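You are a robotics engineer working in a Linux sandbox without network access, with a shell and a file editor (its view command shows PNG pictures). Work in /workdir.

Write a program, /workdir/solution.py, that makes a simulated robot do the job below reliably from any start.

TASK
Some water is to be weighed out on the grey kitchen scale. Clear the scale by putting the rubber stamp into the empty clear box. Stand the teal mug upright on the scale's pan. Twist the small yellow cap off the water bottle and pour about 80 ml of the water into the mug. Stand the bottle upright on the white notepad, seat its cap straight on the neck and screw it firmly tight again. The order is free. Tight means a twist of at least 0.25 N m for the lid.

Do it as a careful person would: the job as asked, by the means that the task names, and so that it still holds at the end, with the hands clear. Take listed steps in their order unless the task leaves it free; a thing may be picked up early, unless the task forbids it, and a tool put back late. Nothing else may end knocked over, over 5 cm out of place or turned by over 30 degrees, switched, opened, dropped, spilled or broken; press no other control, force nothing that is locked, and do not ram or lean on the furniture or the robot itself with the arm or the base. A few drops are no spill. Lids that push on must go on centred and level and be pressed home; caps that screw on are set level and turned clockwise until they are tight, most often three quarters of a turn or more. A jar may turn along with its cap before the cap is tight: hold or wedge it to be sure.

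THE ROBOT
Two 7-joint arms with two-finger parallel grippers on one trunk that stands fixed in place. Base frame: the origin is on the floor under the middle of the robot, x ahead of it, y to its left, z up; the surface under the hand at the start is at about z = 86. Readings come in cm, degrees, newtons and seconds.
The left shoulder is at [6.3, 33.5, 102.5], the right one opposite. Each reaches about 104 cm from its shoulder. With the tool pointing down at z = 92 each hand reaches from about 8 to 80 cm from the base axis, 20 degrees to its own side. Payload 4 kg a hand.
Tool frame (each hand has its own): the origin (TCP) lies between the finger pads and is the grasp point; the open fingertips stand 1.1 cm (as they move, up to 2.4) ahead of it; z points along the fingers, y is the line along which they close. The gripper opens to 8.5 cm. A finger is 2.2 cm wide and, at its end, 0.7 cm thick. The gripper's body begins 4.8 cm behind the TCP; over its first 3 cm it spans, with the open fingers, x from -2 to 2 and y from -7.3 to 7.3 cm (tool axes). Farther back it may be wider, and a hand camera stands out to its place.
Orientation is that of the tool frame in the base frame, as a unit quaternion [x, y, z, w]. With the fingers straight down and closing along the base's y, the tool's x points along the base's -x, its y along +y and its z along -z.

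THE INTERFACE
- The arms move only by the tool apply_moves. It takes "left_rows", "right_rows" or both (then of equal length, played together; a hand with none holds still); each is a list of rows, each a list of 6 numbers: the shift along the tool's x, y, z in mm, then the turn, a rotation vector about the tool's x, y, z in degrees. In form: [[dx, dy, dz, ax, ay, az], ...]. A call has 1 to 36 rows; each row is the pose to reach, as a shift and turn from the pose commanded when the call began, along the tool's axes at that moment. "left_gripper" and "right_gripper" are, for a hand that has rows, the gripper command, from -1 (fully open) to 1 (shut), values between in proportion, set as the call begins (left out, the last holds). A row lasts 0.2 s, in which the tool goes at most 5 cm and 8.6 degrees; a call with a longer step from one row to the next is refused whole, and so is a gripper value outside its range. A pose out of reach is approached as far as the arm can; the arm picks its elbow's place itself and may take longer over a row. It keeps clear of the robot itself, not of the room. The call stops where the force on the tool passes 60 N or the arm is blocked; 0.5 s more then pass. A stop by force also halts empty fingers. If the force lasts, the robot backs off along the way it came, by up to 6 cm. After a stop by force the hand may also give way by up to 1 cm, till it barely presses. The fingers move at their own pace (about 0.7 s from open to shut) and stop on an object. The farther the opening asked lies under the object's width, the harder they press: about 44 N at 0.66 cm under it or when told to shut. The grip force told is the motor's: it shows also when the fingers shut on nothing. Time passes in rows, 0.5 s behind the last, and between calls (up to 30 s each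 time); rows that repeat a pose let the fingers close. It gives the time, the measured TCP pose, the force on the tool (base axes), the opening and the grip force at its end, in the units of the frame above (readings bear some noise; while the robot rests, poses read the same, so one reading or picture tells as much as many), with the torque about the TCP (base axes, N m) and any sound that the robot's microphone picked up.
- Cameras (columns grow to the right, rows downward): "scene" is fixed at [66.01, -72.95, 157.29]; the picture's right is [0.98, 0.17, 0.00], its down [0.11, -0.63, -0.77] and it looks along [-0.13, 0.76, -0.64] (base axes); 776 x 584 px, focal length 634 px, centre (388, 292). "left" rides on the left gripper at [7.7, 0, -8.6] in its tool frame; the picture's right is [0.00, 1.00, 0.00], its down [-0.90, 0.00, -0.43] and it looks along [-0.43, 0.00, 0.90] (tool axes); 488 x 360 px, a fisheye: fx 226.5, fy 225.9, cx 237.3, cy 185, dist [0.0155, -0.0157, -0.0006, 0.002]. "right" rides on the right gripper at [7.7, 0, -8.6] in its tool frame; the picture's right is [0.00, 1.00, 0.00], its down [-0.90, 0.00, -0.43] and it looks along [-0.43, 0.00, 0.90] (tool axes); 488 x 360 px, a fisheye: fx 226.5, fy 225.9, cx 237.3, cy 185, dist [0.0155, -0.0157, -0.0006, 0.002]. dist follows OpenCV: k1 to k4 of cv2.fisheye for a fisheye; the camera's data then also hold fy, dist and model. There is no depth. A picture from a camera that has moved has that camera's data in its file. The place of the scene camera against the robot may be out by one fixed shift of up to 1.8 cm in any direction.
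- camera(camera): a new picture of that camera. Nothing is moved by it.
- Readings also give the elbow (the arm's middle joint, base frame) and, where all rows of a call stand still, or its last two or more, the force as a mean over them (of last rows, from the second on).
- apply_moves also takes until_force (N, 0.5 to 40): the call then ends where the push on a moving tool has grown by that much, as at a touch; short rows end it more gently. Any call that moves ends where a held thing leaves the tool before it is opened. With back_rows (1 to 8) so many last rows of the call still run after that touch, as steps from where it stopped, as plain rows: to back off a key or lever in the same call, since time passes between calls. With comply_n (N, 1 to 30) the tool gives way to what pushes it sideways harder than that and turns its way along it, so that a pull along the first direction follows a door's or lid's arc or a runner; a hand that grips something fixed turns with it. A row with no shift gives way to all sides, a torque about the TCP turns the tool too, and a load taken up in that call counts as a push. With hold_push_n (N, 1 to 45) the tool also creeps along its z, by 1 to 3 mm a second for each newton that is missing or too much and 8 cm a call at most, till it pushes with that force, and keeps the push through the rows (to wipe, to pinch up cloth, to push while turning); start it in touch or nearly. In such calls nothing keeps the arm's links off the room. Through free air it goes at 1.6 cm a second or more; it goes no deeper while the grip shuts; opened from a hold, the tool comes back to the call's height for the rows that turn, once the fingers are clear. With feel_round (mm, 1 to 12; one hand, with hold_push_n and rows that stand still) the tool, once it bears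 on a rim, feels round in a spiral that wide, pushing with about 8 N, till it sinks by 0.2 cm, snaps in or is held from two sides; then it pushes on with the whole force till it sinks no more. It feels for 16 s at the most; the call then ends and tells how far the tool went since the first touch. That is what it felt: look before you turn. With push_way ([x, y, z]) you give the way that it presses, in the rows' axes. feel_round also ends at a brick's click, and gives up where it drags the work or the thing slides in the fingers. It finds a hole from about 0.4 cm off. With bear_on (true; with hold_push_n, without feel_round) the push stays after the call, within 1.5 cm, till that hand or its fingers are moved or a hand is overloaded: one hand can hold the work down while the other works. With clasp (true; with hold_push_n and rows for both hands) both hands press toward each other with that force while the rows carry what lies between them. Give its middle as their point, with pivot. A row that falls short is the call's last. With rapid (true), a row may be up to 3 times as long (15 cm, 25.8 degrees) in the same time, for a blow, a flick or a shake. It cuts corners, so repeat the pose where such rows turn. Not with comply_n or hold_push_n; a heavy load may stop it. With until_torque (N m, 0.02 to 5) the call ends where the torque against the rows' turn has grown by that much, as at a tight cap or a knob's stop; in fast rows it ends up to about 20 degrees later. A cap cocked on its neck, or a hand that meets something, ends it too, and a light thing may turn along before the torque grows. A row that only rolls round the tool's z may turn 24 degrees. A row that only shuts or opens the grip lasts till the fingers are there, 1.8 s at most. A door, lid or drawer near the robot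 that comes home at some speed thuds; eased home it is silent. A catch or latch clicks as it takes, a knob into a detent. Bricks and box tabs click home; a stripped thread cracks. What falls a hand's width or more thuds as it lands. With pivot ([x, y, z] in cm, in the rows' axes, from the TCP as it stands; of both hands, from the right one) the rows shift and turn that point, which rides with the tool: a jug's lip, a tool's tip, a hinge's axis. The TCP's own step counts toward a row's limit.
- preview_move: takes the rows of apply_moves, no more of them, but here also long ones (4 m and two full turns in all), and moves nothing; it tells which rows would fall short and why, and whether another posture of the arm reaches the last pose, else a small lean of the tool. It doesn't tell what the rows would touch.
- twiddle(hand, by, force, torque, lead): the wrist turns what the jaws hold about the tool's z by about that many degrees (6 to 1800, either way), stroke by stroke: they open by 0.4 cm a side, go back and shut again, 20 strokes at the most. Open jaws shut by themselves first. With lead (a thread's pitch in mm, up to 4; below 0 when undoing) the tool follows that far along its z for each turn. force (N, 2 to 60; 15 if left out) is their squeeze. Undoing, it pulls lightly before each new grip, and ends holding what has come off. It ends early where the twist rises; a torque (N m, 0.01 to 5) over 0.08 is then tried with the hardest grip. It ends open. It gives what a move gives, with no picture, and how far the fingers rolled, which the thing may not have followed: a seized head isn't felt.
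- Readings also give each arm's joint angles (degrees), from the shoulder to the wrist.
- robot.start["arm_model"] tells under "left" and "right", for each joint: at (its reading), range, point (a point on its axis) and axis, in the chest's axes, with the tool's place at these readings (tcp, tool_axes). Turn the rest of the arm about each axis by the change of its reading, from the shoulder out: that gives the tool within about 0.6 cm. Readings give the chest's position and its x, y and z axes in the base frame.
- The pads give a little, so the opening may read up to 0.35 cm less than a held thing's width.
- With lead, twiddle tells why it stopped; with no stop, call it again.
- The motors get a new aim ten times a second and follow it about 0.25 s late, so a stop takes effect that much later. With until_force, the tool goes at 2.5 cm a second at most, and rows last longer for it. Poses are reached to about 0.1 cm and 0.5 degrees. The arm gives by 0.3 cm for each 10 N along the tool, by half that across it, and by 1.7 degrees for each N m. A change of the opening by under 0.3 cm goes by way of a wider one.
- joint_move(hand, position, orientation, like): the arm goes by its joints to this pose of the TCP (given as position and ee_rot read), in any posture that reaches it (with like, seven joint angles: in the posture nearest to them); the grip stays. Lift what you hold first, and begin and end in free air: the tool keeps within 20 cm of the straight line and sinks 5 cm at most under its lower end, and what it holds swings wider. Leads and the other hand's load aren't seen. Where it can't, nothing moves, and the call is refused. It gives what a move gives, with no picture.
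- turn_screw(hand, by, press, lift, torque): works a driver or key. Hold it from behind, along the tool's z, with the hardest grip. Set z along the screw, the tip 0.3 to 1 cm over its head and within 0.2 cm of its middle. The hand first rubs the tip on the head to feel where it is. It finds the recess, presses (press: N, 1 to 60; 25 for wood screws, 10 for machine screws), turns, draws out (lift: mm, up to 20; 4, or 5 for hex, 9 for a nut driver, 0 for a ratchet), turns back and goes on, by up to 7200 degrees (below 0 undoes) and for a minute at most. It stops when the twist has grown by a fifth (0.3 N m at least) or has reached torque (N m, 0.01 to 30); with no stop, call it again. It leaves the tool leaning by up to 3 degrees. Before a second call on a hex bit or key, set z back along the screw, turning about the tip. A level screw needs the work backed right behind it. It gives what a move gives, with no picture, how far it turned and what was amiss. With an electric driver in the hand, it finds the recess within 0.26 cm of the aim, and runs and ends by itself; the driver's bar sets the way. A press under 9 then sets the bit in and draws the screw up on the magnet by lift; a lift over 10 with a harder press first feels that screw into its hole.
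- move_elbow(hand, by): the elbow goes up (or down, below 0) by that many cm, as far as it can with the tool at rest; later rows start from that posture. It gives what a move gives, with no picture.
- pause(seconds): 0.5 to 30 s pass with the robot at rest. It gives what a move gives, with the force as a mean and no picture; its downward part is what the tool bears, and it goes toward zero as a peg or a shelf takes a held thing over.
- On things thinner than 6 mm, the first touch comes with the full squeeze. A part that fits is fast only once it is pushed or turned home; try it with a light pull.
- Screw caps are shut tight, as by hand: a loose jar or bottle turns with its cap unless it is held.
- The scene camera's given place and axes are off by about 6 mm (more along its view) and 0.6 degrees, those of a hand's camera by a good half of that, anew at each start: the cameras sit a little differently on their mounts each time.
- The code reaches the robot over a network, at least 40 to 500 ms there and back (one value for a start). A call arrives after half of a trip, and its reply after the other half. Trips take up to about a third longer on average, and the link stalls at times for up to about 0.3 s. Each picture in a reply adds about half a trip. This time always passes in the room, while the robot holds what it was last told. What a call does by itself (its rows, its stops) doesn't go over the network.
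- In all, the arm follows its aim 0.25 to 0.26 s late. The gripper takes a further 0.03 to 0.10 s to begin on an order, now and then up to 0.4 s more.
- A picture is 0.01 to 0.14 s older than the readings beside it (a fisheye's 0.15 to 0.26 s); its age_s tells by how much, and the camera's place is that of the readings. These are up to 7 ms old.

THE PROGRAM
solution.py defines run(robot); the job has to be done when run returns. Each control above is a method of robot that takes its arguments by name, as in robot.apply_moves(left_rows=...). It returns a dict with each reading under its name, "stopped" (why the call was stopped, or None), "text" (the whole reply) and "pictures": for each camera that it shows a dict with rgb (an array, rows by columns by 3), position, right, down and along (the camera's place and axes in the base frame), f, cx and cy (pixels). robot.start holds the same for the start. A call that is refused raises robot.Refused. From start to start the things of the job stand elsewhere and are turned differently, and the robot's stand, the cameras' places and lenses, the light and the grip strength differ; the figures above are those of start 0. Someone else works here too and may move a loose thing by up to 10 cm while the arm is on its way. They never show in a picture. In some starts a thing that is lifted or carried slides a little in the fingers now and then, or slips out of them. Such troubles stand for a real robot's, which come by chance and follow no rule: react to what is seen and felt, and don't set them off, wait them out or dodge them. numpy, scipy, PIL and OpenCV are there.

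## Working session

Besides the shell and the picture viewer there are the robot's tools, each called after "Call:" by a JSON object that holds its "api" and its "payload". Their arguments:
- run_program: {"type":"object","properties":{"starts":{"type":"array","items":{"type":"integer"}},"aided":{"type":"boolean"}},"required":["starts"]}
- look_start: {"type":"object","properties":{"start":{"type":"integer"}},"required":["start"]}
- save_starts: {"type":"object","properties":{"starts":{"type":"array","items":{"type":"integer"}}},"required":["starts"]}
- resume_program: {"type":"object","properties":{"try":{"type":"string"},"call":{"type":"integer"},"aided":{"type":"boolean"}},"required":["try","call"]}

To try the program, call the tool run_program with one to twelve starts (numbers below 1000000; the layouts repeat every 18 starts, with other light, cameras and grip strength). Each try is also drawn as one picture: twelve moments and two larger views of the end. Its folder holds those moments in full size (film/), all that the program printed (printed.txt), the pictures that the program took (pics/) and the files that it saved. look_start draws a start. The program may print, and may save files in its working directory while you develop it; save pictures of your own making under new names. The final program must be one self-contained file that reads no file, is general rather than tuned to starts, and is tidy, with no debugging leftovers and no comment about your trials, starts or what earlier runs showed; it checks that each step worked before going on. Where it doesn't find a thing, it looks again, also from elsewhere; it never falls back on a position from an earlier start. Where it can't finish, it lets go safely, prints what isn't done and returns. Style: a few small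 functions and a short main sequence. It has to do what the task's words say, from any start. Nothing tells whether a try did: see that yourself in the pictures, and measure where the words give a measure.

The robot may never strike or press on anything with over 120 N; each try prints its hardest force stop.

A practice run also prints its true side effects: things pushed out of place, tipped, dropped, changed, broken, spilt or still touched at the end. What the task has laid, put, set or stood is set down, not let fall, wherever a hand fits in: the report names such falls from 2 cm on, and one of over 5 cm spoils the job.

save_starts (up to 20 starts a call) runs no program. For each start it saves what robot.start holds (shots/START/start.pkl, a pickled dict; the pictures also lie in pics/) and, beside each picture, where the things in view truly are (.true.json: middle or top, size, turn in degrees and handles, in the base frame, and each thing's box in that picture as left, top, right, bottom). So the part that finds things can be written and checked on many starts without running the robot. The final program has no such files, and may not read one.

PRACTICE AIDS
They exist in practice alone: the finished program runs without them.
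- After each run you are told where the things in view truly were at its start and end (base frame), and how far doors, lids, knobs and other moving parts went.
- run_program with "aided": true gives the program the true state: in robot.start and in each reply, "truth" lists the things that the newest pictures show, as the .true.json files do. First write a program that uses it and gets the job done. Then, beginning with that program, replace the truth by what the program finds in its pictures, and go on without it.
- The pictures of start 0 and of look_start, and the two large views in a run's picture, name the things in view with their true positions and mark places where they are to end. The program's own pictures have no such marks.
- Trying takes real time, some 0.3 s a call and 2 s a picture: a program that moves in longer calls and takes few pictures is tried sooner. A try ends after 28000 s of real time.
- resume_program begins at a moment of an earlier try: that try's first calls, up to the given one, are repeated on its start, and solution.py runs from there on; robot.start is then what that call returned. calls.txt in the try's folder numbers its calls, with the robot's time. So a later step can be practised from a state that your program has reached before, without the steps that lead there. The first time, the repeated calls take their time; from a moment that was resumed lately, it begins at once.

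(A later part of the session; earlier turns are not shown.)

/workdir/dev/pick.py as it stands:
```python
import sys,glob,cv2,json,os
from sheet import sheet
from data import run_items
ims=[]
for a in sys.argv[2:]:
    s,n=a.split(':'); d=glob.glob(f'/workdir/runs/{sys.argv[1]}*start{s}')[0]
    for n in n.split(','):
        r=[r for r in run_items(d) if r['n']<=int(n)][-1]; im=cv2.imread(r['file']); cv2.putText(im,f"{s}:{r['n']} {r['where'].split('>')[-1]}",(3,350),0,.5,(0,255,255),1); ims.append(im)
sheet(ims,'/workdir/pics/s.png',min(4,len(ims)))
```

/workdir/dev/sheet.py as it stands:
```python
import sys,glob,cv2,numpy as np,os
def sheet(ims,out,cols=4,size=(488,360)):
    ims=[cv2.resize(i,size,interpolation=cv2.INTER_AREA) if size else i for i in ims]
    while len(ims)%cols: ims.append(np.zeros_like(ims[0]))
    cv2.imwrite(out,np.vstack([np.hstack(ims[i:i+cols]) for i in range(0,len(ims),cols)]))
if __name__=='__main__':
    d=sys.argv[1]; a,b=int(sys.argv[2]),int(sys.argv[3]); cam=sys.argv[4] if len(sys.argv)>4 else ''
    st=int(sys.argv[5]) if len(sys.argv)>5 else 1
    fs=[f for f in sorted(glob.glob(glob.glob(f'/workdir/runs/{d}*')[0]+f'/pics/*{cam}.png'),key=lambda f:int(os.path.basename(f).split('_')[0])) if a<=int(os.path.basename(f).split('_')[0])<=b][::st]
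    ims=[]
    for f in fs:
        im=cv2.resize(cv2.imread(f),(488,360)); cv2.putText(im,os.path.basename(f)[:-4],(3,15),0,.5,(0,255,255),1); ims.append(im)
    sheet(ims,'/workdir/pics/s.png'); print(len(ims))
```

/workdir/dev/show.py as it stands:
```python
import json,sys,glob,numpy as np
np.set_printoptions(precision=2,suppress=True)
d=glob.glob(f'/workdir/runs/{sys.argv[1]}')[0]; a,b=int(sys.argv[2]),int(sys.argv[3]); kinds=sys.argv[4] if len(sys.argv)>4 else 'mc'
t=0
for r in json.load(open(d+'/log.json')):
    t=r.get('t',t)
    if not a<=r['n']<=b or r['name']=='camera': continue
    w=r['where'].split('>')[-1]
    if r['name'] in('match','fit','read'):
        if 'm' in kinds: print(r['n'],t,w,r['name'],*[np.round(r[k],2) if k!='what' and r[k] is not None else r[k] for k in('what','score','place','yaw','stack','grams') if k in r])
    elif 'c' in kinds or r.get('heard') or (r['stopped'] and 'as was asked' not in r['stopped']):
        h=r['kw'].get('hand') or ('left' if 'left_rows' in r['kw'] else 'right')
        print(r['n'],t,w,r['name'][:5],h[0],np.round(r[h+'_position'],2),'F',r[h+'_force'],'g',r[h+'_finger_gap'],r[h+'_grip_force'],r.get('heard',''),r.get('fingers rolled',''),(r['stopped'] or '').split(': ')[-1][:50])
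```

Call:
{"api": "run_program", "payload": {"starts": [108,109,110,111,112,113,114,115,116,117,120,122]}}

```text
start 108: the program ran to its end; ended at 305 s after 176 calls; force stops 0; side effects: none; picture: runs/010_start108/film.png
truly, at the start (base frame, cm): rubber stamp middle [65.9, 12.1, 91.7], turned -2.0 degrees; plastic box middle [88.3, -7.0, 89.3], turned -8.0 degrees; mug middle [62.3, 42.5, 90.7], turned 31.0 degrees; kitchen scale pan top [60.8, 11.0, 87.8], turned -90.0 degrees; water bottle middle [80.9, -31.7, 96.6], turned -53.0 degrees; notepad middle [46.2, -20.8, 86.4], turned -42.0 degrees; kitchen scale tare button middle [50.4, 5.5, 87.9], slid to -0.0 (shut 0.0, open 0.2)
truly, at the end (base frame, cm): rubber stamp middle [88.0, -6.8, 90.3], turned -9.0 degrees; plastic box middle [88.3, -7.0, 89.3], turned -8.0 degrees; mug middle [62.9, 10.7, 92.5], turned -5.0 degrees; kitchen scale pan top [60.8, 11.0, 87.8], turned -90.0 degrees; water bottle middle [40.1, 10.2, 96.6], turned 1.0 degrees; notepad middle [46.2, -20.8, 86.4], turned -42.0 degrees; lid middle [40.0, 31.7, 86.6], turned 125.0 degrees; kitchen scale tare button middle [50.4, 5.5, 87.9], slid to -0.0 (shut 0.0, open 0.2); kitchen scale middle [59.0, 11.0, 86.9], turned -90.0 degrees
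truly, parts that move: kitchen scale tare button slides from 0 (shut) to 2 (open) mm: -0 at the start, -0 to -0 on the way, -0 at the end; print key slides from 0 (shut) to 2 (open) mm: -0 at the start, -0 to -0 on the way, -0 at the end; label printer switch turns from -10 (shut) to 10 (open) degrees: -10 at the start, -10 to -10 on the way, -10 at the end; spray trigger turns from 0 (shut) to 17 (open) degrees: -0 at the start, -0 to -0 on the way, -0 at the end; label printer lid turns from 0 (shut) to 105 (open) degrees: -0 at the start, -0 to -0 on the way, -0 at the end
pour the water: the cap or the neck does not look upright and whole
pour the water: the bottle is not where it should be
pour the water: the bottle is not where it should be
pour the water: the bottle is not where it should be
Not done: pour the water; screw the cap on; stand the bottle on the notepad

start 109: the program ran to its end; ended at 377 s after 216 calls; force stops 0; side effects: none; picture: runs/010_start109/film.png
truly, at the start (base frame, cm): rubber stamp middle [62.3, 2.9, 91.7], turned -13.0 degrees; plastic box middle [75.1, -14.7, 89.3], turned -101.0 degrees; mug middle [50.0, 22.9, 90.7], turned 63.0 degrees; kitchen scale pan top [60.8, 6.0, 87.8], turned -90.0 degrees; water bottle middle [39.6, -34.1, 96.6], turned 167.0 degrees; notepad middle [50.1, -15.9, 86.4], turned 170.0 degrees; lid middle [39.6, -34.1, 107.0], turned 167.0 degrees; kitchen scale tare button middle [50.4, 0.5, 87.9], slid to -0.0 (shut 0.0, open 0.2); kitchen scale middle [59.0, 6.0, 86.9], turned -90.0 degrees
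truly, at the end (base frame, cm): rubber stamp middle [74.8, -13.8, 90.3], turned -21.0 degrees; plastic box middle [75.1, -14.7, 89.3], turned -101.0 degrees; mug middle [61.9, 7.4, 92.5], turned 51.0 degrees; kitchen scale pan top [60.8, 6.0, 87.8], turned -90.0 degrees; water bottle middle [50.3, -14.8, 97.4], turned 165.0 degrees; notepad middle [50.1, -15.9, 86.4], turned 170.0 degrees; lid middle [50.3, -14.8, 107.8], turned -14.0 degrees
truly, parts that move: kitchen scale tare button slides from 0 (shut) to 2 (open) mm: -0 at the start, -0 to -0 on the way, -0 at the end; spray trigger turns from 0 (shut) to 17 (open) degrees: -0 at the start, -0 to -0 on the way, -0 at the end; top drawer cabinet drawer slides from 0 (shut) to 395 (open) mm: 0 at the start, 0 to 0 on the way, 0 at the end
poured 80 g
cap: the twist at the wrist rose to the torque asked for; height to width 0.77, at first 0.78
Done.

start 110: the program ran to its end; ended at 385 s after 228 calls; force stops 0; side effects: none; picture: runs/010_start110/film.png
truly, at the start (base frame, cm): rubber stamp middle [64.9, 1.3, 91.7], turned -158.0 degrees; plastic box middle [93.5, -2.7, 89.3], turned -128.0 degrees; mug middle [44.5, 42.7, 90.7], turned 83.0 degrees; kitchen scale pan top [60.8, 6.0, 87.8], turned -90.0 degrees; water bottle middle [48.6, -34.1, 96.6], turned 157.0 degrees; notepad middle [68.2, -19.5, 86.4], turned -138.0 degrees; lid middle [48.6, -34.1, 107.0], turned 157.0 degrees; kitchen scale tare button middle [50.4, 0.5, 87.9], slid to -0.0 (shut 0.0, open 0.2); kitchen scale middle [59.0, 6.0, 86.9], turned -90.0 degrees
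truly, at the end (base frame, cm): rubber stamp middle [93.5, -2.2, 90.3], turned -152.0 degrees; plastic box middle [93.5, -2.7, 89.3], turned -128.0 degrees; mug middle [61.7, 7.3, 92.5], turned 51.0 degrees; kitchen scale pan top [60.8, 6.0, 87.8], turned -90.0 degrees; water bottle middle [67.9, -19.6, 97.4], turned 148.0 degrees; notepad middle [68.2, -19.5, 86.4], turned -138.0 degrees; lid middle [67.9, -19.6, 107.8], turned -35.0 degrees
truly, parts that move: kitchen scale tare button slides from 0 (shut) to 2 (open) mm: -0 at the start, -0 to -0 on the way, -0 at the end; spray trigger turns from 0 (shut) to 17 (open) degrees: -0 at the start, -0 to -0 on the way, -0 at the end; label printer lid turns from 0 (shut) to 105 (open) degrees: -0 at the start, -0 to -0 on the way, -0 at the end
poured 80 g
cap: the twist at the wrist rose to the torque asked for; height to width 0.79, at first 0.81
Done.

start 111: the program ran to its end; ended at 378 s after 225 calls; force stops 0; side effects: none; picture: runs/010_start111/film.png
truly, at the start (base frame, cm): rubber stamp middle [67.8, 3.4, 91.7], turned 122.0 degrees; plastic box middle [94.4, 0.9, 89.3], turned -70.0 degrees; mug middle [48.7, 45.4, 90.7], turned -116.0 degrees; kitchen scale pan top [60.8, 6.0, 87.8], turned -90.0 degrees; water bottle middle [54.5, -38.8, 96.6], turned -128.0 degrees; notepad middle [67.8, -17.6, 86.4], turned 85.0 degrees; lid middle [54.5, -38.8, 107.0], turned -128.0 degrees; kitchen scale tare button middle [50.4, 0.5, 87.9], slid to -0.0 (shut 0.0, open 0.2); kitchen scale middle [59.0, 6.0, 86.9], turned -90.0 degrees
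truly, at the end (base frame, cm): rubber stamp middle [94.5, 0.8, 90.3], turned 128.0 degrees; plastic box middle [94.4, 0.9, 89.3], turned -70.0 degrees; mug middle [59.7, 7.8, 92.5], turned 130.0 degrees; kitchen scale pan top [60.8, 6.0, 87.8], turned -90.0 degrees; water bottle middle [68.4, -17.7, 97.4], turned -127.0 degrees; notepad middle [67.8, -17.6, 86.4], turned 85.0 degrees; lid middle [68.4, -17.7, 107.8], turned 52.0 degrees
truly, parts that move: kitchen scale tare button slides from 0 (shut) to 2 (open) mm: -0 at the start, -0 to -0 on the way, -0 at the end; print key slides from 0 (shut) to 2 (open) mm: -0 at the start, -0 to -0 on the way, -0 at the end; spray trigger turns from 0 (shut) to 17 (open) degrees: -0 at the start, -0 to -0 on the way, -0 at the end; label printer switch turns from -10 (shut) to 10 (open) degrees: -10 at the start, -10 to -10 on the way, -10 at the end; label printer lid turns from 0 (shut) to 105 (open) degrees: -0 at the start, -0 to -0 on the way, -0 at the end; stapler arm turns from 0 (shut) to 9 (open) degrees: -0 at the start, -0 to -0 on the way, -0 at the end
poured 80 g
cap: the twist at the wrist rose to the torque asked for; height to width 0.80, at first 0.81
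Done.

start 112: the program ran to its end; ended at 194 s after 105 calls; force stops 0; side effects: none; picture: runs/010_start112/film.png
truly, at the start (base frame, cm): rubber stamp middle [54.5, 3.7, 91.7], turned 135.0 degrees; plastic box middle [86.7, -6.5, 89.3], turned -137.0 degrees; mug middle [54.9, 16.4, 90.7], turned -161.0 degrees; kitchen scale pan top [60.8, 1.0, 87.8], turned -90.0 degrees; water bottle middle [77.1, -32.4, 96.6], turned -175.0 degrees; notepad middle [45.3, -36.6, 86.4], turned 144.0 degrees; kitchen scale tare button middle [50.4, -4.5, 87.9], slid to -0.0 (shut 0.0, open 0.2); kitchen scale middle [59.0, 1.0, 86.9], turned -90.0 degrees
truly, at the end (base frame, cm): rubber stamp middle [86.1, -6.4, 90.3], turned 140.0 degrees; plastic box middle [86.7, -6.5, 89.3], turned -137.0 degrees; mug middle [59.8, 2.2, 92.5], turned 142.0 degrees; kitchen scale pan top [60.8, 1.0, 87.8], turned -90.0 degrees; water bottle middle [77.1, -32.4, 96.6], turned -175.0 degrees; notepad middle [45.3, -36.6, 86.4], turned 144.0 degrees; lid middle [77.1, -32.4, 107.0], turned -175.0 degrees
truly, parts that move: kitchen scale tare button slides from 0 (shut) to 2 (open) mm: -0 at the start, -0 to -0 on the way, -0 at the end; print key slides from 0 (shut) to 2 (open) mm: -0 at the start, -0 to -0 on the way, -0 at the end; spray trigger turns from 0 (shut) to 17 (open) degrees: -0 at the start, -0 to -0 on the way, -0 at the end; label printer lid turns from 0 (shut) to 105 (open) degrees: -0 at the start, -0 to -0 on the way, -0 at the end; label printer switch turns from -10 (shut) to 10 (open) degrees: -10 at the start, -10 to -10 on the way, -10 at the end
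stand the mug on the scale: the mug is not where it should be
fetch the bottle: the bottle is not where it should be
fetch the bottle: the bottle is not where it should be
fetch the bottle: the bottle is not where it should be
fetch the bottle: the bottle is not where it should be
Not done: fetch the bottle; twist the cap off; pour the water; screw the cap on; stand the bottle on the notepad

start 113: the program ran to its end; ended at 97 s after 84 calls; force stops 0; side effects: none; picture: runs/010_start113/film.png
truly, at the start (base frame, cm): rubber stamp middle [62.1, 11.5, 91.7], turned 128.0 degrees; plastic box middle [87.3, -2.3, 89.3], turned -94.0 degrees; mug middle [45.8, 30.9, 90.7], turned 4.0 degrees; kitchen scale pan top [55.8, 6.0, 87.8], turned -90.0 degrees; water bottle middle [45.3, -29.6, 96.6], turned -127.0 degrees; notepad middle [52.9, -14.4, 86.4], turned -89.0 degrees; lid middle [45.3, -29.6, 107.0], turned -127.0 degrees; kitchen scale tare button middle [45.4, 0.5, 87.9], slid to -0.0 (shut 0.0, open 0.2); kitchen scale middle [54.0, 6.0, 86.9], turned -90.0 degrees
truly, at the end (base frame, cm): rubber stamp middle [86.7, -2.2, 90.3], turned 126.0 degrees; plastic box middle [87.3, -2.3, 89.3], turned -94.0 degrees; mug middle [45.8, 30.9, 90.7], turned 4.0 degrees; kitchen scale pan top [55.8, 6.0, 87.8], turned -90.0 degrees; water bottle middle [45.3, -29.6, 96.6], turned -127.0 degrees; notepad middle [52.9, -14.4, 86.4], turned -89.0 degrees; lid middle [45.3, -29.6, 107.0], turned -127.0 degrees; kitchen scale middle [54.0, 6.0, 86.9], turned -90.0 degrees; kitchen scale tare button middle [45.4, 0.5, 87.9], slid to -0.0 (shut 0.0, open 0.2)
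truly, parts that move: kitchen scale tare button slides from 0 (shut) to 2 (open) mm: -0 at the start, -0 to -0 on the way, -0 at the end; top drawer cabinet drawer slides from 0 (shut) to 395 (open) mm: 0 at the start, 0 to 0 on the way, 0 at the end; print key slides from 0 (shut) to 2 (open) mm: -0 at the start, -0 to -0 on the way, -0 at the end; label printer switch turns from -10 (shut) to 10 (open) degrees: -10 at the start, -10 to -10 on the way, -10 at the end; label printer lid turns from 0 (shut) to 105 (open) degrees: -0 at the start, -0 to -0 on the way, -0 at the end; spray trigger turns from 0 (shut) to 17 (open) degrees: -0 at the start, -0 to -0 on the way, -0 at the end
stand the mug on the scale: the mug is not where it should be
stand the mug on the scale: the mug is not where it should be
stand the mug on the scale: the mug is not where it should be
stand the mug on the scale: the mug is not where it should be
Not done: stand the mug on the scale; fetch the bottle; twist the cap off; pour the water; screw the cap on; stand the bottle on the notepad

start 114: the program ran to its end; ended at 112 s after 83 calls; force stops 0; side effects: none; picture: runs/010_start114/film.png
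truly, at the start (base frame, cm): rubber stamp middle [66.4, 9.1, 91.7], turned -4.0 degrees; plastic box middle [86.5, -15.8, 89.3], turned -138.0 degrees; mug middle [78.4, 26.7, 90.7], turned -55.0 degrees; kitchen scale pan top [65.8, 6.0, 87.8], turned -90.0 degrees; water bottle middle [49.6, -35.5, 96.6], turned -131.0 degrees; notepad middle [47.2, -12.7, 86.4], turned -90.0 degrees; lid middle [49.6, -35.5, 107.0], turned -131.0 degrees; kitchen scale tare button middle [55.4, 0.5, 87.9], slid to -0.0 (shut 0.0, open 0.2); kitchen scale middle [64.0, 6.0, 86.9], turned -90.0 degrees
truly, at the end (base frame, cm): rubber stamp middle [86.2, -15.5, 90.3], turned -14.0 degrees; plastic box middle [86.5, -15.8, 89.3], turned -138.0 degrees; mug middle [78.4, 26.7, 90.7], turned -55.0 degrees; kitchen scale pan top [65.8, 6.0, 87.8], turned -90.0 degrees; water bottle middle [49.6, -35.5, 96.6], turned -131.0 degrees; notepad middle [47.2, -12.7, 86.4], turned -90.0 degrees; lid middle [49.6, -35.5, 107.0], turned -131.0 degrees; print key middle [98.2, 37.2, 94.6], slid to -0.0 (shut 0.0, open 0.2); pen pot middle [84.5, 51.0, 90.9], turned -90.0 degrees; label printer switch middle [98.2, 42.8, 95.0], turned to -10.0 degrees (shut -10.0, open 10.0); kitchen scale middle [64.0, 6.0, 86.9], turned -90.0 degrees; label printer middle [102.5, 40.0, 90.2], turned -90.0 degrees; label printer lid middle [108.3, 40.0, 95.2], turned to -0.0 degrees (shut 0.0, open 105.0); ink pad middle [69.0, 64.0, 86.6], turned -94.0 degrees; label roll middle [100.0, 54.0, 89.1], turned 180.0 degrees
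truly, parts that move: kitchen scale tare button slides from 0 (shut) to 2 (open) mm: -0 at the start, -0 to -0 on the way, -0 at the end; print key slides from 0 (shut) to 2 (open) mm: -0 at the start, -0 to -0 on the way, -0 at the end; spray trigger turns from 0 (shut) to 17 (open) degrees: -0 at the start, -0 to -0 on the way, -0 at the end; label printer switch turns from -10 (shut) to 10 (open) degrees: -10 at the start, -10 to -10 on the way, -10 at the end; label printer lid turns from 0 (shut) to 105 (open) degrees: -0 at the start, -0 to -0 on the way, -0 at the end
stand the mug on the scale: the mug is not where it should be
stand the mug on the scale: the mug is not where it should be
stand the mug on the scale: the mug is not where it should be
stand the mug on the scale: the mug is not where it should be
Not done: stand the mug on the scale; fetch the bottle; twist the cap off; pour the water; screw the cap on; stand the bottle on the notepad

start 115: the program ran to its end; ended at 354 s after 167 calls; force stops 0; side effects: none; picture: runs/010_start115/film.png
truly, at the start (base frame, cm): rubber stamp middle [66.3, -1.8, 91.7], turned -17.0 degrees; plastic box middle [78.6, -7.6, 89.3], turned -1.0 degrees; mug middle [68.8, 17.3, 90.7], turned -88.0 degrees; kitchen scale pan top [60.8, 1.0, 87.8], turned -90.0 degrees; water bottle middle [53.0, -40.5, 96.6], turned 119.0 degrees; notepad middle [46.2, -21.5, 86.4], turned -56.0 degrees; lid middle [53.0, -40.5, 107.0], turned 119.0 degrees; kitchen scale tare button middle [50.4, -4.5, 87.9], slid to -0.0 (shut 0.0, open 0.2); kitchen scale middle [59.0, 1.0, 86.9], turned -90.0 degrees
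truly, at the end (base frame, cm): rubber stamp middle [79.4, -7.9, 90.3], turned -19.0 degrees; plastic box middle [78.6, -7.6, 89.3], turned -1.0 degrees; mug middle [62.4, -0.9, 92.5], turned -73.0 degrees; kitchen scale pan top [60.8, 1.0, 87.8], turned -90.0 degrees; water bottle middle [40.7, -0.2, 96.6], turned 145.0 degrees; notepad middle [46.2, -21.5, 86.4], turned -56.0 degrees; lid middle [40.8, 21.3, 86.6], turned -100.0 degrees; kitchen scale tare button middle [50.4, -4.5, 87.9], slid to -0.0 (shut 0.0, open 0.2); kitchen scale middle [59.0, 1.0, 86.9], turned -90.0 degrees
truly, parts that move: kitchen scale tare button slides from 0 (shut) to 2 (open) mm: -0 at the start, -0 to -0 on the way, -0 at the end; print key slides from 0 (shut) to 2 (open) mm: -0 at the start, -0 to -0 on the way, -0 at the end; spray trigger turns from 0 (shut) to 17 (open) degrees: -0 at the start, -0 to -0 on the way, -0 at the end; label printer switch turns from -10 (shut) to 10 (open) degrees: -10 at the start, -10 to -10 on the way, -10 at the end; label printer lid turns from 0 (shut) to 105 (open) degrees: -0 at the start, -0 to -0 on the way, -0 at the end; top drawer cabinet drawer slides from 0 (shut) to 395 (open) mm: 0 at the start, 0 to 0 on the way, 0 at the end
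pour the water: the cap or the neck does not look upright and whole
pour the water: the bottle is not where it should be
pour the water: the bottle is not where it should be
pour the water: the bottle is not where it should be
Not done: pour the water; screw the cap on; stand the bottle on the notepad

start 116: the program ran to its end; ended at 423 s after 224 calls; force stops 0; side effects: none; picture: runs/010_start116/film.png
truly, at the start (base frame, cm): rubber stamp middle [48.6, 6.9, 91.7], turned 2.0 degrees; plastic box middle [77.7, -8.5, 89.3], turned -19.0 degrees; mug middle [53.6, 34.6, 90.7], turned -34.0 degrees; kitchen scale pan top [55.8, 1.0, 87.8], turned -90.0 degrees; water bottle middle [68.3, -29.0, 96.6], turned 7.0 degrees; notepad middle [43.8, -18.2, 86.4], turned 85.0 degrees; kitchen scale tare button middle [45.4, -4.5, 87.9], slid to -0.0 (shut 0.0, open 0.2); lid middle [68.3, -29.0, 107.0], turned 7.0 degrees; kitchen scale middle [54.0, 1.0, 86.9], turned -90.0 degrees
truly, at the end (base frame, cm): rubber stamp middle [78.2, -8.8, 90.3], turned 2.0 degrees; plastic box middle [77.7, -8.5, 89.3], turned -19.0 degrees; mug middle [56.9, -0.7, 92.5], turned -60.0 degrees; kitchen scale pan top [55.8, 1.0, 87.8], turned -90.0 degrees; water bottle middle [44.2, -16.9, 97.4], turned 45.0 degrees; notepad middle [43.8, -18.2, 86.4], turned 85.0 degrees; lid middle [44.2, -16.9, 107.8], turned -140.0 degrees; kitchen scale tare button middle [45.4, -4.5, 87.9], slid to -0.0 (shut 0.0, open 0.2)
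truly, parts that move: kitchen scale tare button slides from 0 (shut) to 2 (open) mm: -0 at the start, -0 to -0 on the way, -0 at the end; spray trigger turns from 0 (shut) to 17 (open) degrees: -0 at the start, -0 to -0 on the way, -0 at the end; label printer switch turns from -10 (shut) to 10 (open) degrees: -10 at the start, -10 to -10 on the way, -10 at the end; print key slides from 0 (shut) to 2 (open) mm: -0 at the start, -0 to -0 on the way, -0 at the end; stapler arm turns from 0 (shut) to 9 (open) degrees: -0 at the start, -0 to -0 on the way, -0 at the end; label printer lid turns from 0 (shut) to 105 (open) degrees: -0 at the start, -0 to -0 on the way, -0 at the end; top drawer cabinet drawer slides from 0 (shut) to 395 (open) mm: 0 at the start, 0 to 0 on the way, 0 at the end
poured 82 g
cap: the twist at the wrist rose to the torque asked for; height to width 0.77, at first 0.80
Done.

start 117: the program ran to its end; ended at 371 s after 193 calls; force stops 0; side effects: none; picture: runs/010_start117/film.png
truly, at the start (base frame, cm): rubber stamp middle [55.9, 3.8, 91.7], turned -29.0 degrees; plastic box middle [87.1, -7.6, 89.3], turned -173.0 degrees; mug middle [54.9, 33.2, 90.7], turned -108.0 degrees; kitchen scale pan top [60.8, 6.0, 87.8], turned -90.0 degrees; water bottle middle [72.0, -15.8, 96.6], turned 83.0 degrees; notepad middle [42.3, -17.5, 86.4], turned 36.0 degrees; kitchen scale tare button middle [50.4, 0.5, 87.9], slid to -0.0 (shut 0.0, open 0.2); lid middle [72.0, -15.8, 107.0], turned 83.0 degrees; kitchen scale middle [59.0, 6.0, 86.9], turned -90.0 degrees
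truly, at the end (base frame, cm): rubber stamp middle [86.5, -7.2, 90.3], turned -25.0 degrees; plastic box middle [87.1, -7.6, 89.3], turned -173.0 degrees; mug middle [60.9, 4.7, 92.5], turned -85.0 degrees; kitchen scale pan top [60.8, 6.0, 87.8], turned -90.0 degrees; water bottle middle [40.0, 5.2, 96.6], turned 115.0 degrees; notepad middle [42.3, -17.5, 86.4], turned 36.0 degrees; lid middle [40.0, 26.9, 86.6], turned -127.0 degrees; kitchen scale tare button middle [50.4, 0.5, 87.9], slid to -0.0 (shut 0.0, open 0.2); kitchen scale middle [59.0, 6.0, 86.9], turned -90.0 degrees
truly, parts that move: kitchen scale tare button slides from 0 (shut) to 2 (open) mm: -0 at the start, -0 to -0 on the way, -0 at the end; spray trigger turns from 0 (shut) to 17 (open) degrees: -0 at the start, -0 to -0 on the way, -0 at the end; print key slides from 0 (shut) to 2 (open) mm: -0 at the start, -0 to -0 on the way, -0 at the end; label printer switch turns from -10 (shut) to 10 (open) degrees: -10 at the start, -10 to -10 on the way, -10 at the end
poured 82 g
screw the cap on: the cap or the neck does not look upright and whole
screw the cap on: the bottle is not where it should be
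screw the cap on: the bottle is not where it should be
screw the cap on: the bottle is not where it should be
Not done: screw the cap on; stand the bottle on the notepad

start 120: the program ran to its end; ended at 385 s after 233 calls; force stops 0; side effects: none; picture: runs/010_start120/film.png
truly, at the start (base frame, cm): rubber stamp middle [65.4, 17.1, 91.7], turned 42.0 degrees; plastic box middle [88.7, -1.8, 89.3], turned -82.0 degrees; mug middle [56.1, 36.4, 90.7], turned 160.0 degrees; kitchen scale pan top [60.8, 11.0, 87.8], turned -90.0 degrees; water bottle middle [54.8, -28.3, 96.6], turned -52.0 degrees; notepad middle [61.2, -8.8, 86.4], turned 104.0 degrees; lid middle [54.8, -28.3, 107.0], turned -52.0 degrees; kitchen scale tare button middle [50.4, 5.5, 87.9], slid to -0.0 (shut 0.0, open 0.2); kitchen scale middle [59.0, 11.0, 86.9], turned -90.0 degrees
truly, at the end (base frame, cm): rubber stamp middle [88.5, -1.1, 90.3], turned 35.0 degrees; plastic box middle [88.7, -1.8, 89.3], turned -82.0 degrees; mug middle [59.8, 12.6, 92.5], turned 130.0 degrees; kitchen scale pan top [60.8, 11.0, 87.8], turned -90.0 degrees; water bottle middle [61.4, -9.6, 97.4], turned -48.0 degrees; notepad middle [61.2, -8.8, 86.4], turned 104.0 degrees; lid middle [61.4, -9.6, 107.8], turned 126.0 degrees
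truly, parts that move: kitchen scale tare button slides from 0 (shut) to 2 (open) mm: -0 at the start, -0 to -0 on the way, -0 at the end; print key slides from 0 (shut) to 2 (open) mm: -0 at the start, -0 to -0 on the way, -0 at the end; label printer switch turns from -10 (shut) to 10 (open) degrees: -10 at the start, -10 to -10 on the way, -10 at the end; spray trigger turns from 0 (shut) to 17 (open) degrees: -0 at the start, -0 to -0 on the way, -0 at the end
poured 81 g
cap: the twist at the wrist rose to the torque asked for; height to width 0.80, at first 0.82
stand the bottle on the notepad: the load slipped in the right hand
Done.

start 122: the program ran to its end; ended at 346 s after 188 calls; force stops 0; side effects: none; picture: runs/010_start122/film.png
truly, at the start (base frame, cm): rubber stamp middle [49.2, -1.6, 91.7], turned -60.0 degrees; plastic box middle [71.3, -21.6, 89.3], turned 18.0 degrees; mug middle [71.7, 33.6, 90.7], turned -35.0 degrees; kitchen scale pan top [55.8, 1.0, 87.8], turned -90.0 degrees; water bottle middle [44.6, -37.3, 96.6], turned 178.0 degrees; notepad middle [38.5, -20.8, 86.4], turned -74.0 degrees; lid middle [44.6, -37.3, 107.0], turned 178.0 degrees; kitchen scale tare button middle [45.4, -4.5, 87.9], slid to -0.0 (shut 0.0, open 0.2); kitchen scale middle [54.0, 1.0, 86.9], turned -90.0 degrees
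truly, at the end (base frame, cm): rubber stamp middle [71.2, -20.4, 90.3], turned -62.0 degrees; plastic box middle [71.3, -21.6, 89.3], turned 18.0 degrees; mug middle [57.0, 0.1, 92.5], turned -68.0 degrees; kitchen scale pan top [55.8, 1.0, 87.8], turned -90.0 degrees; water bottle middle [35.2, 1.0, 96.6], turned -172.0 degrees; notepad middle [38.5, -20.8, 86.4], turned -74.0 degrees; lid middle [35.3, 22.0, 86.6], turned -55.0 degrees; kitchen scale tare button middle [45.4, -4.5, 87.9], slid to -0.0 (shut 0.0, open 0.2); kitchen scale middle [54.0, 1.0, 86.9], turned -90.0 degrees
truly, parts that move: kitchen scale tare button slides from 0 (shut) to 2 (open) mm: -0 at the start, -0 to -0 on the way, -0 at the end; spray trigger turns from 0 (shut) to 17 (open) degrees: -0 at the start, -0 to -0 on the way, -0 at the end; label printer switch turns from -10 (shut) to 10 (open) degrees: -10 at the start, -10 to -10 on the way, -10 at the end; print key slides from 0 (shut) to 2 (open) mm: -0 at the start, -0 to -0 on the way, -0 at the end; label printer lid turns from 0 (shut) to 105 (open) degrees: -0 at the start, -0 to -0 on the way, -0 at the end; desk fan vanes turns from 0 (shut) to 180 (open) degrees: -0 at the start, -0 to -0 on the way, -0 at the end
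stand the mug on the scale: the mug is not where it should be
pour the water: the cap or the neck does not look upright and whole
pour the water: the bottle is not where it should be
pour the water: the bottle is not where it should be
pour the water: the bottle is not where it should be
Not done: pour the water; screw the cap on; stand the bottle on the notepad
```

```bash
cd /workdir; for s in 108 112 115 117 122; do echo $s; python3 dev/show.py 010_start$s 0 300 m | grep -E "fit|bottle" | tail -9; done; for s in 113 114 112 122; do echo $s; python3 dev/show.py 010_start$s 0 60 m | grep -E "mug" | head -8; done
```

```text
108
94 141.6 centre_over fit [40.21 10.69 86.  ] 1.07
105 186.1 see_neck fit [40.18 10.66 85.42] 0.23
134 225.1 survey match bottle 0.73 [46.2 11.  86. ] 0
136 232.6 confirm match bottle 0.5 [43.2 10.8 86. ] 0
150 256.3 survey match bottle 0.73 [46.2 11.  86. ] 0
152 263.9 confirm match bottle 0.49 [43.2 10.8 86. ] 0
166 287.4 survey match bottle 0.73 [46. 11. 86.] 0
168 295.0 confirm match bottle 0.49 [43.2 10.8 86. ] 0
170 297.4 see_neck fit [39.46 21.99 84.11] 0.37
112
74 103.7 survey match bottle 0.87 [ 62.  -37.4  86. ] 0
76 110.8 confirm match bottle 0.37 [ 75.  -33.2  86. ] 0
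83 131.0 survey match bottle 0.87 [ 61.8 -37.2  86. ] 0
85 138.2 confirm match bottle 0.4 [ 74.8 -33.2  86. ] 0
92 158.1 survey match bottle 0.87 [ 62.2 -37.4  86. ] 0
94 165.3 confirm match bottle 0.49 [ 75.2 -33.2  86. ] 0
101 185.1 survey match bottle 0.87 [ 61.8 -37.2  86. ] 0
103 192.3 confirm match bottle 0.34 [ 74.8 -33.4  86. ] 0
115
87 162.4 centre_over fit [40.02 -0.65 86.  ] 1.07
89 166.8 centre_over fit [41.25  0.26 86.  ] 1.02
100 212.9 see_neck fit [40.39  0.69 85.2 ] 0.28
129 264.4 survey match bottle 0.73 [46.8  4.4 86. ] 0
131 272.6 confirm match bottle 0.49 [43.8  2.6 86. ] 0
145 300.6 survey match bottle 0.73 [46.6  4.4 86. ] 0
147 308.8 confirm match bottle 0.5 [43.6  2.6 86. ] 0
161 337.9 survey match bottle 0.72 [46.6  4.4 86. ] 0
163 347.3 confirm match bottle 0.5 [43.6  2.6 86. ] 0
117
92 170.4 centre_over fit [40.21  5.14 86.  ] 1.07
103 216.0 see_neck fit [39.61  6.05 85.14] 0.29
116 234.3 see_neck fit [39.67  5.64 85.29] 0.38
177 323.2 survey match bottle 0.72 [46.2  7.4 86. ] 0
179 331.3 confirm match bottle 0.49 [43.  7. 86.] 0
183 341.2 survey match bottle 0.71 [46.2  7.4 86. ] 0
185 349.6 confirm match bottle 0.47 [43.  7. 86.] 0
189 360.0 survey match bottle 0.71 [46.2  7.4 86. ] 0
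191 368.2 confirm match bottle 0.49 [43.   6.8 86. ] 0
122
108 172.9 centre_over fit [34.98  0.64 86.  ] 1.1
110 176.7 centre_over fit [35.32  1.31 86.  ] 1.07
121 223.7 see_neck fit [35.19  1.27 85.13] 0.32
150 266.5 survey match bottle 0.75 [43.   4.8 86. ] 0
152 274.5 confirm match bottle 0.47 [39.4  2.6 86. ] 0
166 300.1 survey match bottle 0.74 [43.   4.8 86. ] 0
168 308.1 confirm match bottle 0.47 [39.6  2.6 86. ] 0
182 333.0 survey match bottle 0.75 [43.   4.8 86. ] 0
184 340.9 confirm match bottle 0.49 [39.2  2.6 86. ] 0
113
28 48.5 mug_onto_scale match mug 0.0 [48.15 -2.   87.8 ] 0
30 49.9 survey match mug 0.28 [44.9 30.3 86. ] 0
32 52.0 survey match mug 0.83 [44.3 30.3 86. ] 0
35 55.0 confirm match mug 0.47 [44.3  30.45 86.  ] 0
36 55.0 pinch_mug match handle 0.57 [44.3  30.45 86.  ] 6
38 56.6 confirm match mug 0.13 [44.3 30.  86. ] 0
44 62.1 mug_onto_scale match mug 0.0 [48.5 -2.  87.8] 0
46 63.4 survey match mug 0.32 [44.9  30.15 86.  ] 0
114
29 53.6 mug_onto_scale match mug 0.02 [67.75 14.25 87.8 ] 0
31 55.4 survey match mug 0.6 [77.6 28.2 86. ] 0
34 60.0 confirm match mug 0.45 [77.6  28.35 86.  ] 0
35 60.0 pinch_mug match handle 0.63 [77.6  28.35 86.  ] 306
37 62.1 confirm match mug 0.15 [77.6 28.5 86. ] 0
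43 69.1 mug_onto_scale match mug 0.02 [67.7  14.25 87.8 ] 0
45 70.8 survey match mug 0.61 [77.6  28.35 86.  ] 0
48 74.7 confirm match mug 0.46 [77.6  28.35 86.  ] 0
112
29 51.5 mug_onto_scale match mug 0.17 [53.45  8.1  87.8 ] 0
31 52.8 survey match mug 0.86 [56.75 16.95 86.  ] 0
34 55.9 confirm match mug 0.57 [56.6  16.95 86.  ] 0
35 55.9 pinch_mug match handle 0.59 [56.6  16.95 86.  ] 198
37 57.6 confirm match mug 0.27 [56.6 17.1 86. ] 0
39 58.6 confirm match mug 0.24 [63.2  14.85 86.  ] 0
45 64.0 mug_onto_scale match mug 0.3 [53.35  8.25 87.8 ] 0
47 65.3 survey match mug 0.65 [63.5 14.7 86. ] 0
122
29 55.0 mug_onto_scale match mug 0.0 [48.15 -6.2  87.8 ] 0
31 57.0 survey match mug 0.65 [70.4 34.8 86. ] 0
34 61.2 confirm match mug 0.52 [70.25 34.65 86.  ] 0
35 61.2 pinch_mug match handle 0.59 [70.25 34.65 86.  ] 324
37 64.2 confirm match mug 0.23 [70.25 34.8  86.  ] 0
39 65.7 confirm match mug 0.18 [70.4 34.8 86. ] 0
45 73.3 mug_onto_scale match mug 0.0 [48.15 -6.2  87.8 ] 0
47 75.3 survey match mug 0.64 [70.4 34.8 86. ] 0
```

```bash
cd /workdir/dev; python3 show.py 010_start108 106 120 c | tail -4;  python3 pick.py 010 108:118 115:113 117:174 122:134 112:74,76 113:38 114:37
```

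```text
116 196.8 hold_bottle apply r [40.08 10.57 97.94] F [0.6, 0.6, -0.2] g 8.5 0.1   
117 197.7 hold_bottle apply r [40.09 10.66 99.64] F [-0.5, 0.1, 0.1] g 8.5 0.1   
119 199.2 free apply l [42.56 25.63 97.72] F [-0.2, -0.1, 0.3] g 8.3 0.1   
120 200.7 free apply l [ 39.87  29.39 104.36] F [-0.6, -0.1, -0.4] g 8.3 0.0   
```

View /workdir/pics/s.png

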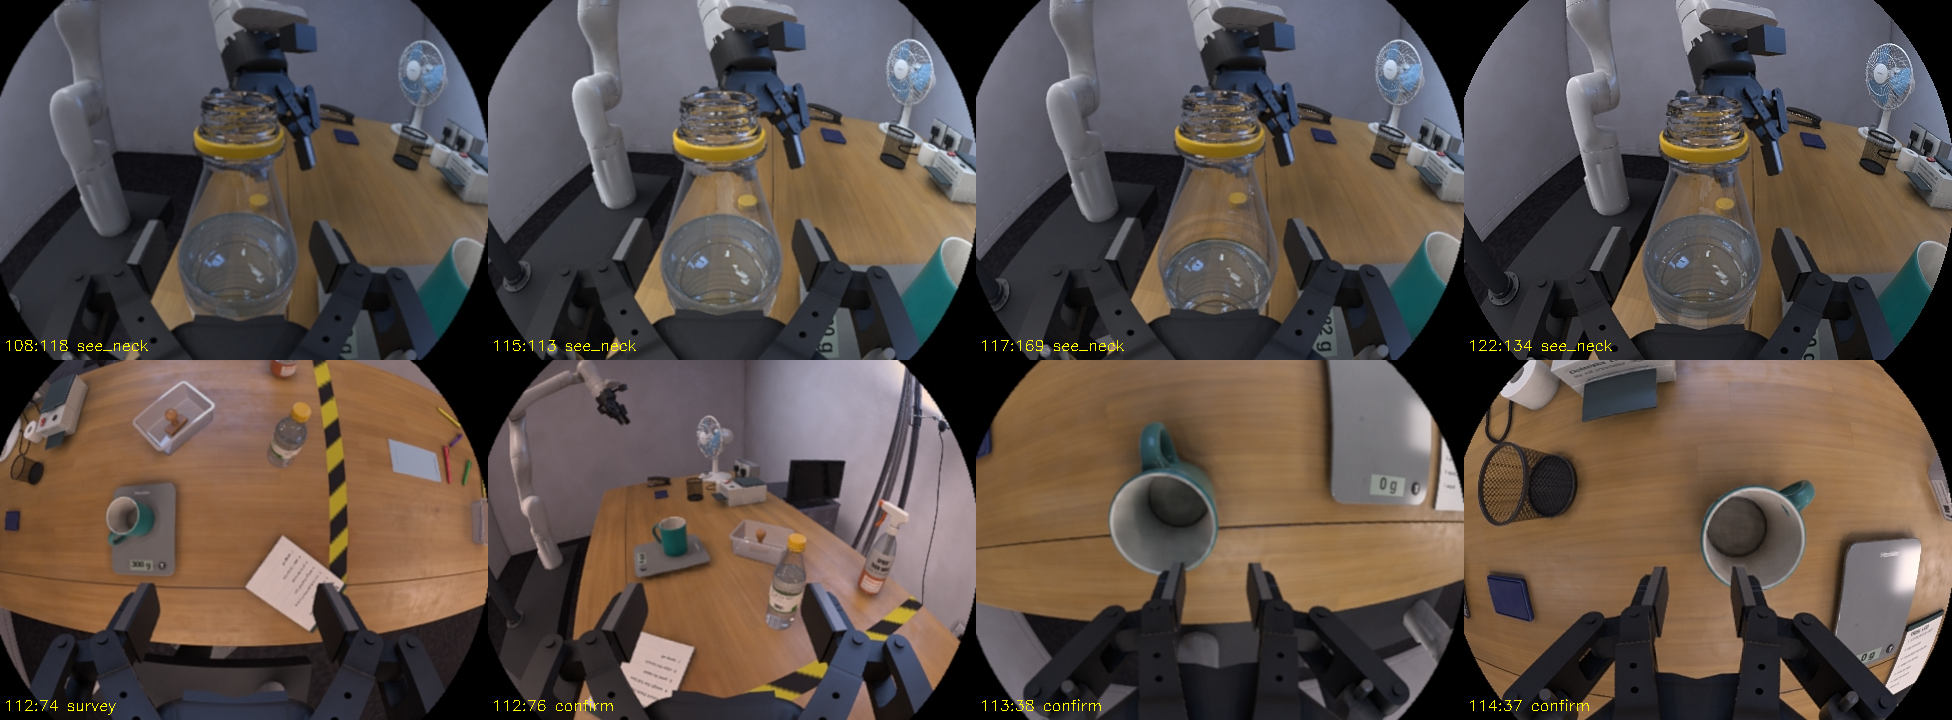

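Call:
{"api": "save_starts", "payload": {"starts": [200,201,202,203,204,205,206,207,208,209,210,211,212,213,214,215,216,217,218,219]}}

```text
shots/200: start.pkl, pics/000_scene.true.json, pics/000_right.true.json, pics/000_left.true.json
shots/201: start.pkl, pics/000_scene.true.json, pics/000_right.true.json, pics/000_left.true.json
shots/202: start.pkl, pics/000_scene.true.json, pics/000_right.true.json, pics/000_left.true.json
shots/203: start.pkl, pics/000_scene.true.json, pics/000_right.true.json, pics/000_left.true.json
shots/204: start.pkl, pics/000_scene.true.json, pics/000_right.true.json, pics/000_left.true.json
shots/205: start.pkl, pics/000_scene.true.json, pics/000_right.true.json, pics/000_left.true.json
shots/206: start.pkl, pics/000_scene.true.json, pics/000_right.true.json, pics/000_left.true.json
shots/207: start.pkl, pics/000_scene.true.json, pics/000_right.true.json, pics/000_left.true.json
shots/208: start.pkl, pics/000_scene.true.json, pics/000_right.true.json, pics/000_left.true.json
shots/209: start.pkl, pics/000_scene.true.json, pics/000_right.true.json, pics/000_left.true.json
shots/210: start.pkl, pics/000_scene.true.json, pics/000_right.true.json, pics/000_left.true.json
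shots/211: start.pkl, pics/000_scene.true.json, pics/000_right.true.json, pics/000_left.true.json
shots/212: start.pkl, pics/000_scene.true.json, pics/000_right.true.json, pics/000_left.true.json
shots/213: start.pkl, pics/000_scene.true.json, pics/000_right.true.json, pics/000_left.true.json
shots/214: start.pkl, pics/000_scene.true.json, pics/000_right.true.json, pics/000_left.true.json
shots/215: start.pkl, pics/000_scene.true.json, pics/000_right.true.json, pics/000_left.true.json
shots/216: start.pkl, pics/000_scene.true.json, pics/000_right.true.json, pics/000_left.true.json
shots/217: start.pkl, pics/000_scene.true.json, pics/000_right.true.json, pics/000_left.true.json
shots/218: start.pkl, pics/000_scene.true.json, pics/000_right.true.json, pics/000_left.true.json
shots/219: start.pkl, pics/000_scene.true.json, pics/000_right.true.json, pics/000_left.true.json
```

Call:
{"api": "save_starts", "payload": {"starts": [220,221,222,223,224,225,226,227,228,229,230,231,232,233,234,235,236,237,238,239]}}

```text
shots/220: start.pkl, pics/000_scene.true.json, pics/000_right.true.json, pics/000_left.true.json
shots/221: start.pkl, pics/000_scene.true.json, pics/000_right.true.json, pics/000_left.true.json
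shots/222: start.pkl, pics/000_scene.true.json, pics/000_right.true.json, pics/000_left.true.json
shots/223: start.pkl, pics/000_scene.true.json, pics/000_right.true.json, pics/000_left.true.json
shots/224: start.pkl, pics/000_scene.true.json, pics/000_right.true.json, pics/000_left.true.json
shots/225: start.pkl, pics/000_scene.true.json, pics/000_right.true.json, pics/000_left.true.json
shots/226: start.pkl, pics/000_scene.true.json, pics/000_right.true.json, pics/000_left.true.json
shots/227: start.pkl, pics/000_scene.true.json, pics/000_right.true.json, pics/000_left.true.json
shots/228: start.pkl, pics/000_scene.true.json, pics/000_right.true.json, pics/000_left.true.json
shots/229: start.pkl, pics/000_scene.true.json, pics/000_right.true.json, pics/000_left.true.json
shots/230: start.pkl, pics/000_scene.true.json, pics/000_right.true.json, pics/000_left.true.json
shots/231: start.pkl, pics/000_scene.true.json, pics/000_right.true.json, pics/000_left.true.json
shots/232: start.pkl, pics/000_scene.true.json, pics/000_right.true.json, pics/000_left.true.json
shots/233: start.pkl, pics/000_scene.true.json, pics/000_right.true.json, pics/000_left.true.json
shots/234: start.pkl, pics/000_scene.true.json, pics/000_right.true.json, pics/000_left.true.json
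shots/235: start.pkl, pics/000_scene.true.json, pics/000_right.true.json, pics/000_left.true.json
shots/236: start.pkl, pics/000_scene.true.json, pics/000_right.true.json, pics/000_left.true.json
shots/237: start.pkl, pics/000_scene.true.json, pics/000_right.true.json, pics/000_left.true.json
shots/238: start.pkl, pics/000_scene.true.json, pics/000_right.true.json, pics/000_left.true.json
shots/239: start.pkl, pics/000_scene.true.json, pics/000_right.true.json, pics/000_left.true.json
```

```bash
cd /workdir/dev; cat sheet.py; python3 - <<'E'
import cv2
from sheet import sheet
ims=[]
for s in range(200,240):
    im=cv2.imread(f'/workdir/shots/{s}/pics/000_scene.png')[60:560,100:720]; im=cv2.resize(im,None,fx=.4,fy=.4,interpolation=cv2.INTER_AREA); cv2.putText(im,str(s),(3,15),0,.5,(0,255,255),1); ims.append(im)
sheet(ims,'/workdir/pics/s.png',8,None)
E
```

```text
import sys,glob,cv2,numpy as np,os
def sheet(ims,out,cols=4,size=(488,360)):
    ims=[cv2.resize(i,size,interpolation=cv2.INTER_AREA) if size else i for i in ims]
    while len(ims)%cols: ims.append(np.zeros_like(ims[0]))
    cv2.imwrite(out,np.vstack([np.hstack(ims[i:i+cols]) for i in range(0,len(ims),cols)]))
if __name__=='__main__':
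    d=sys.argv[1]; a,b=int(sys.argv[2]),int(sys.argv[3]); cam=sys.argv[4] if len(sys.argv)>4 else ''
    st=int(sys.argv[5]) if len(sys.argv)>5 else 1
    fs=[f for f in sorted(glob.glob(glob.glob(f'/workdir/runs/{d}*')[0]+f'/pics/*{cam}.png'),key=lambda f:int(os.path.basename(f).split('_')[0])) if a<=int(os.path.basename(f).split('_')[0])<=b][::st]
    ims=[]
    for f in fs:
        im=cv2.resize(cv2.imread(f),(488,360)); cv2.putText(im,os.path.basename(f)[:-4],(3,15),0,.5,(0,255,255),1); ims.append(im)
    sheet(ims,'/workdir/pics/s.png'); print(len(ims))
```

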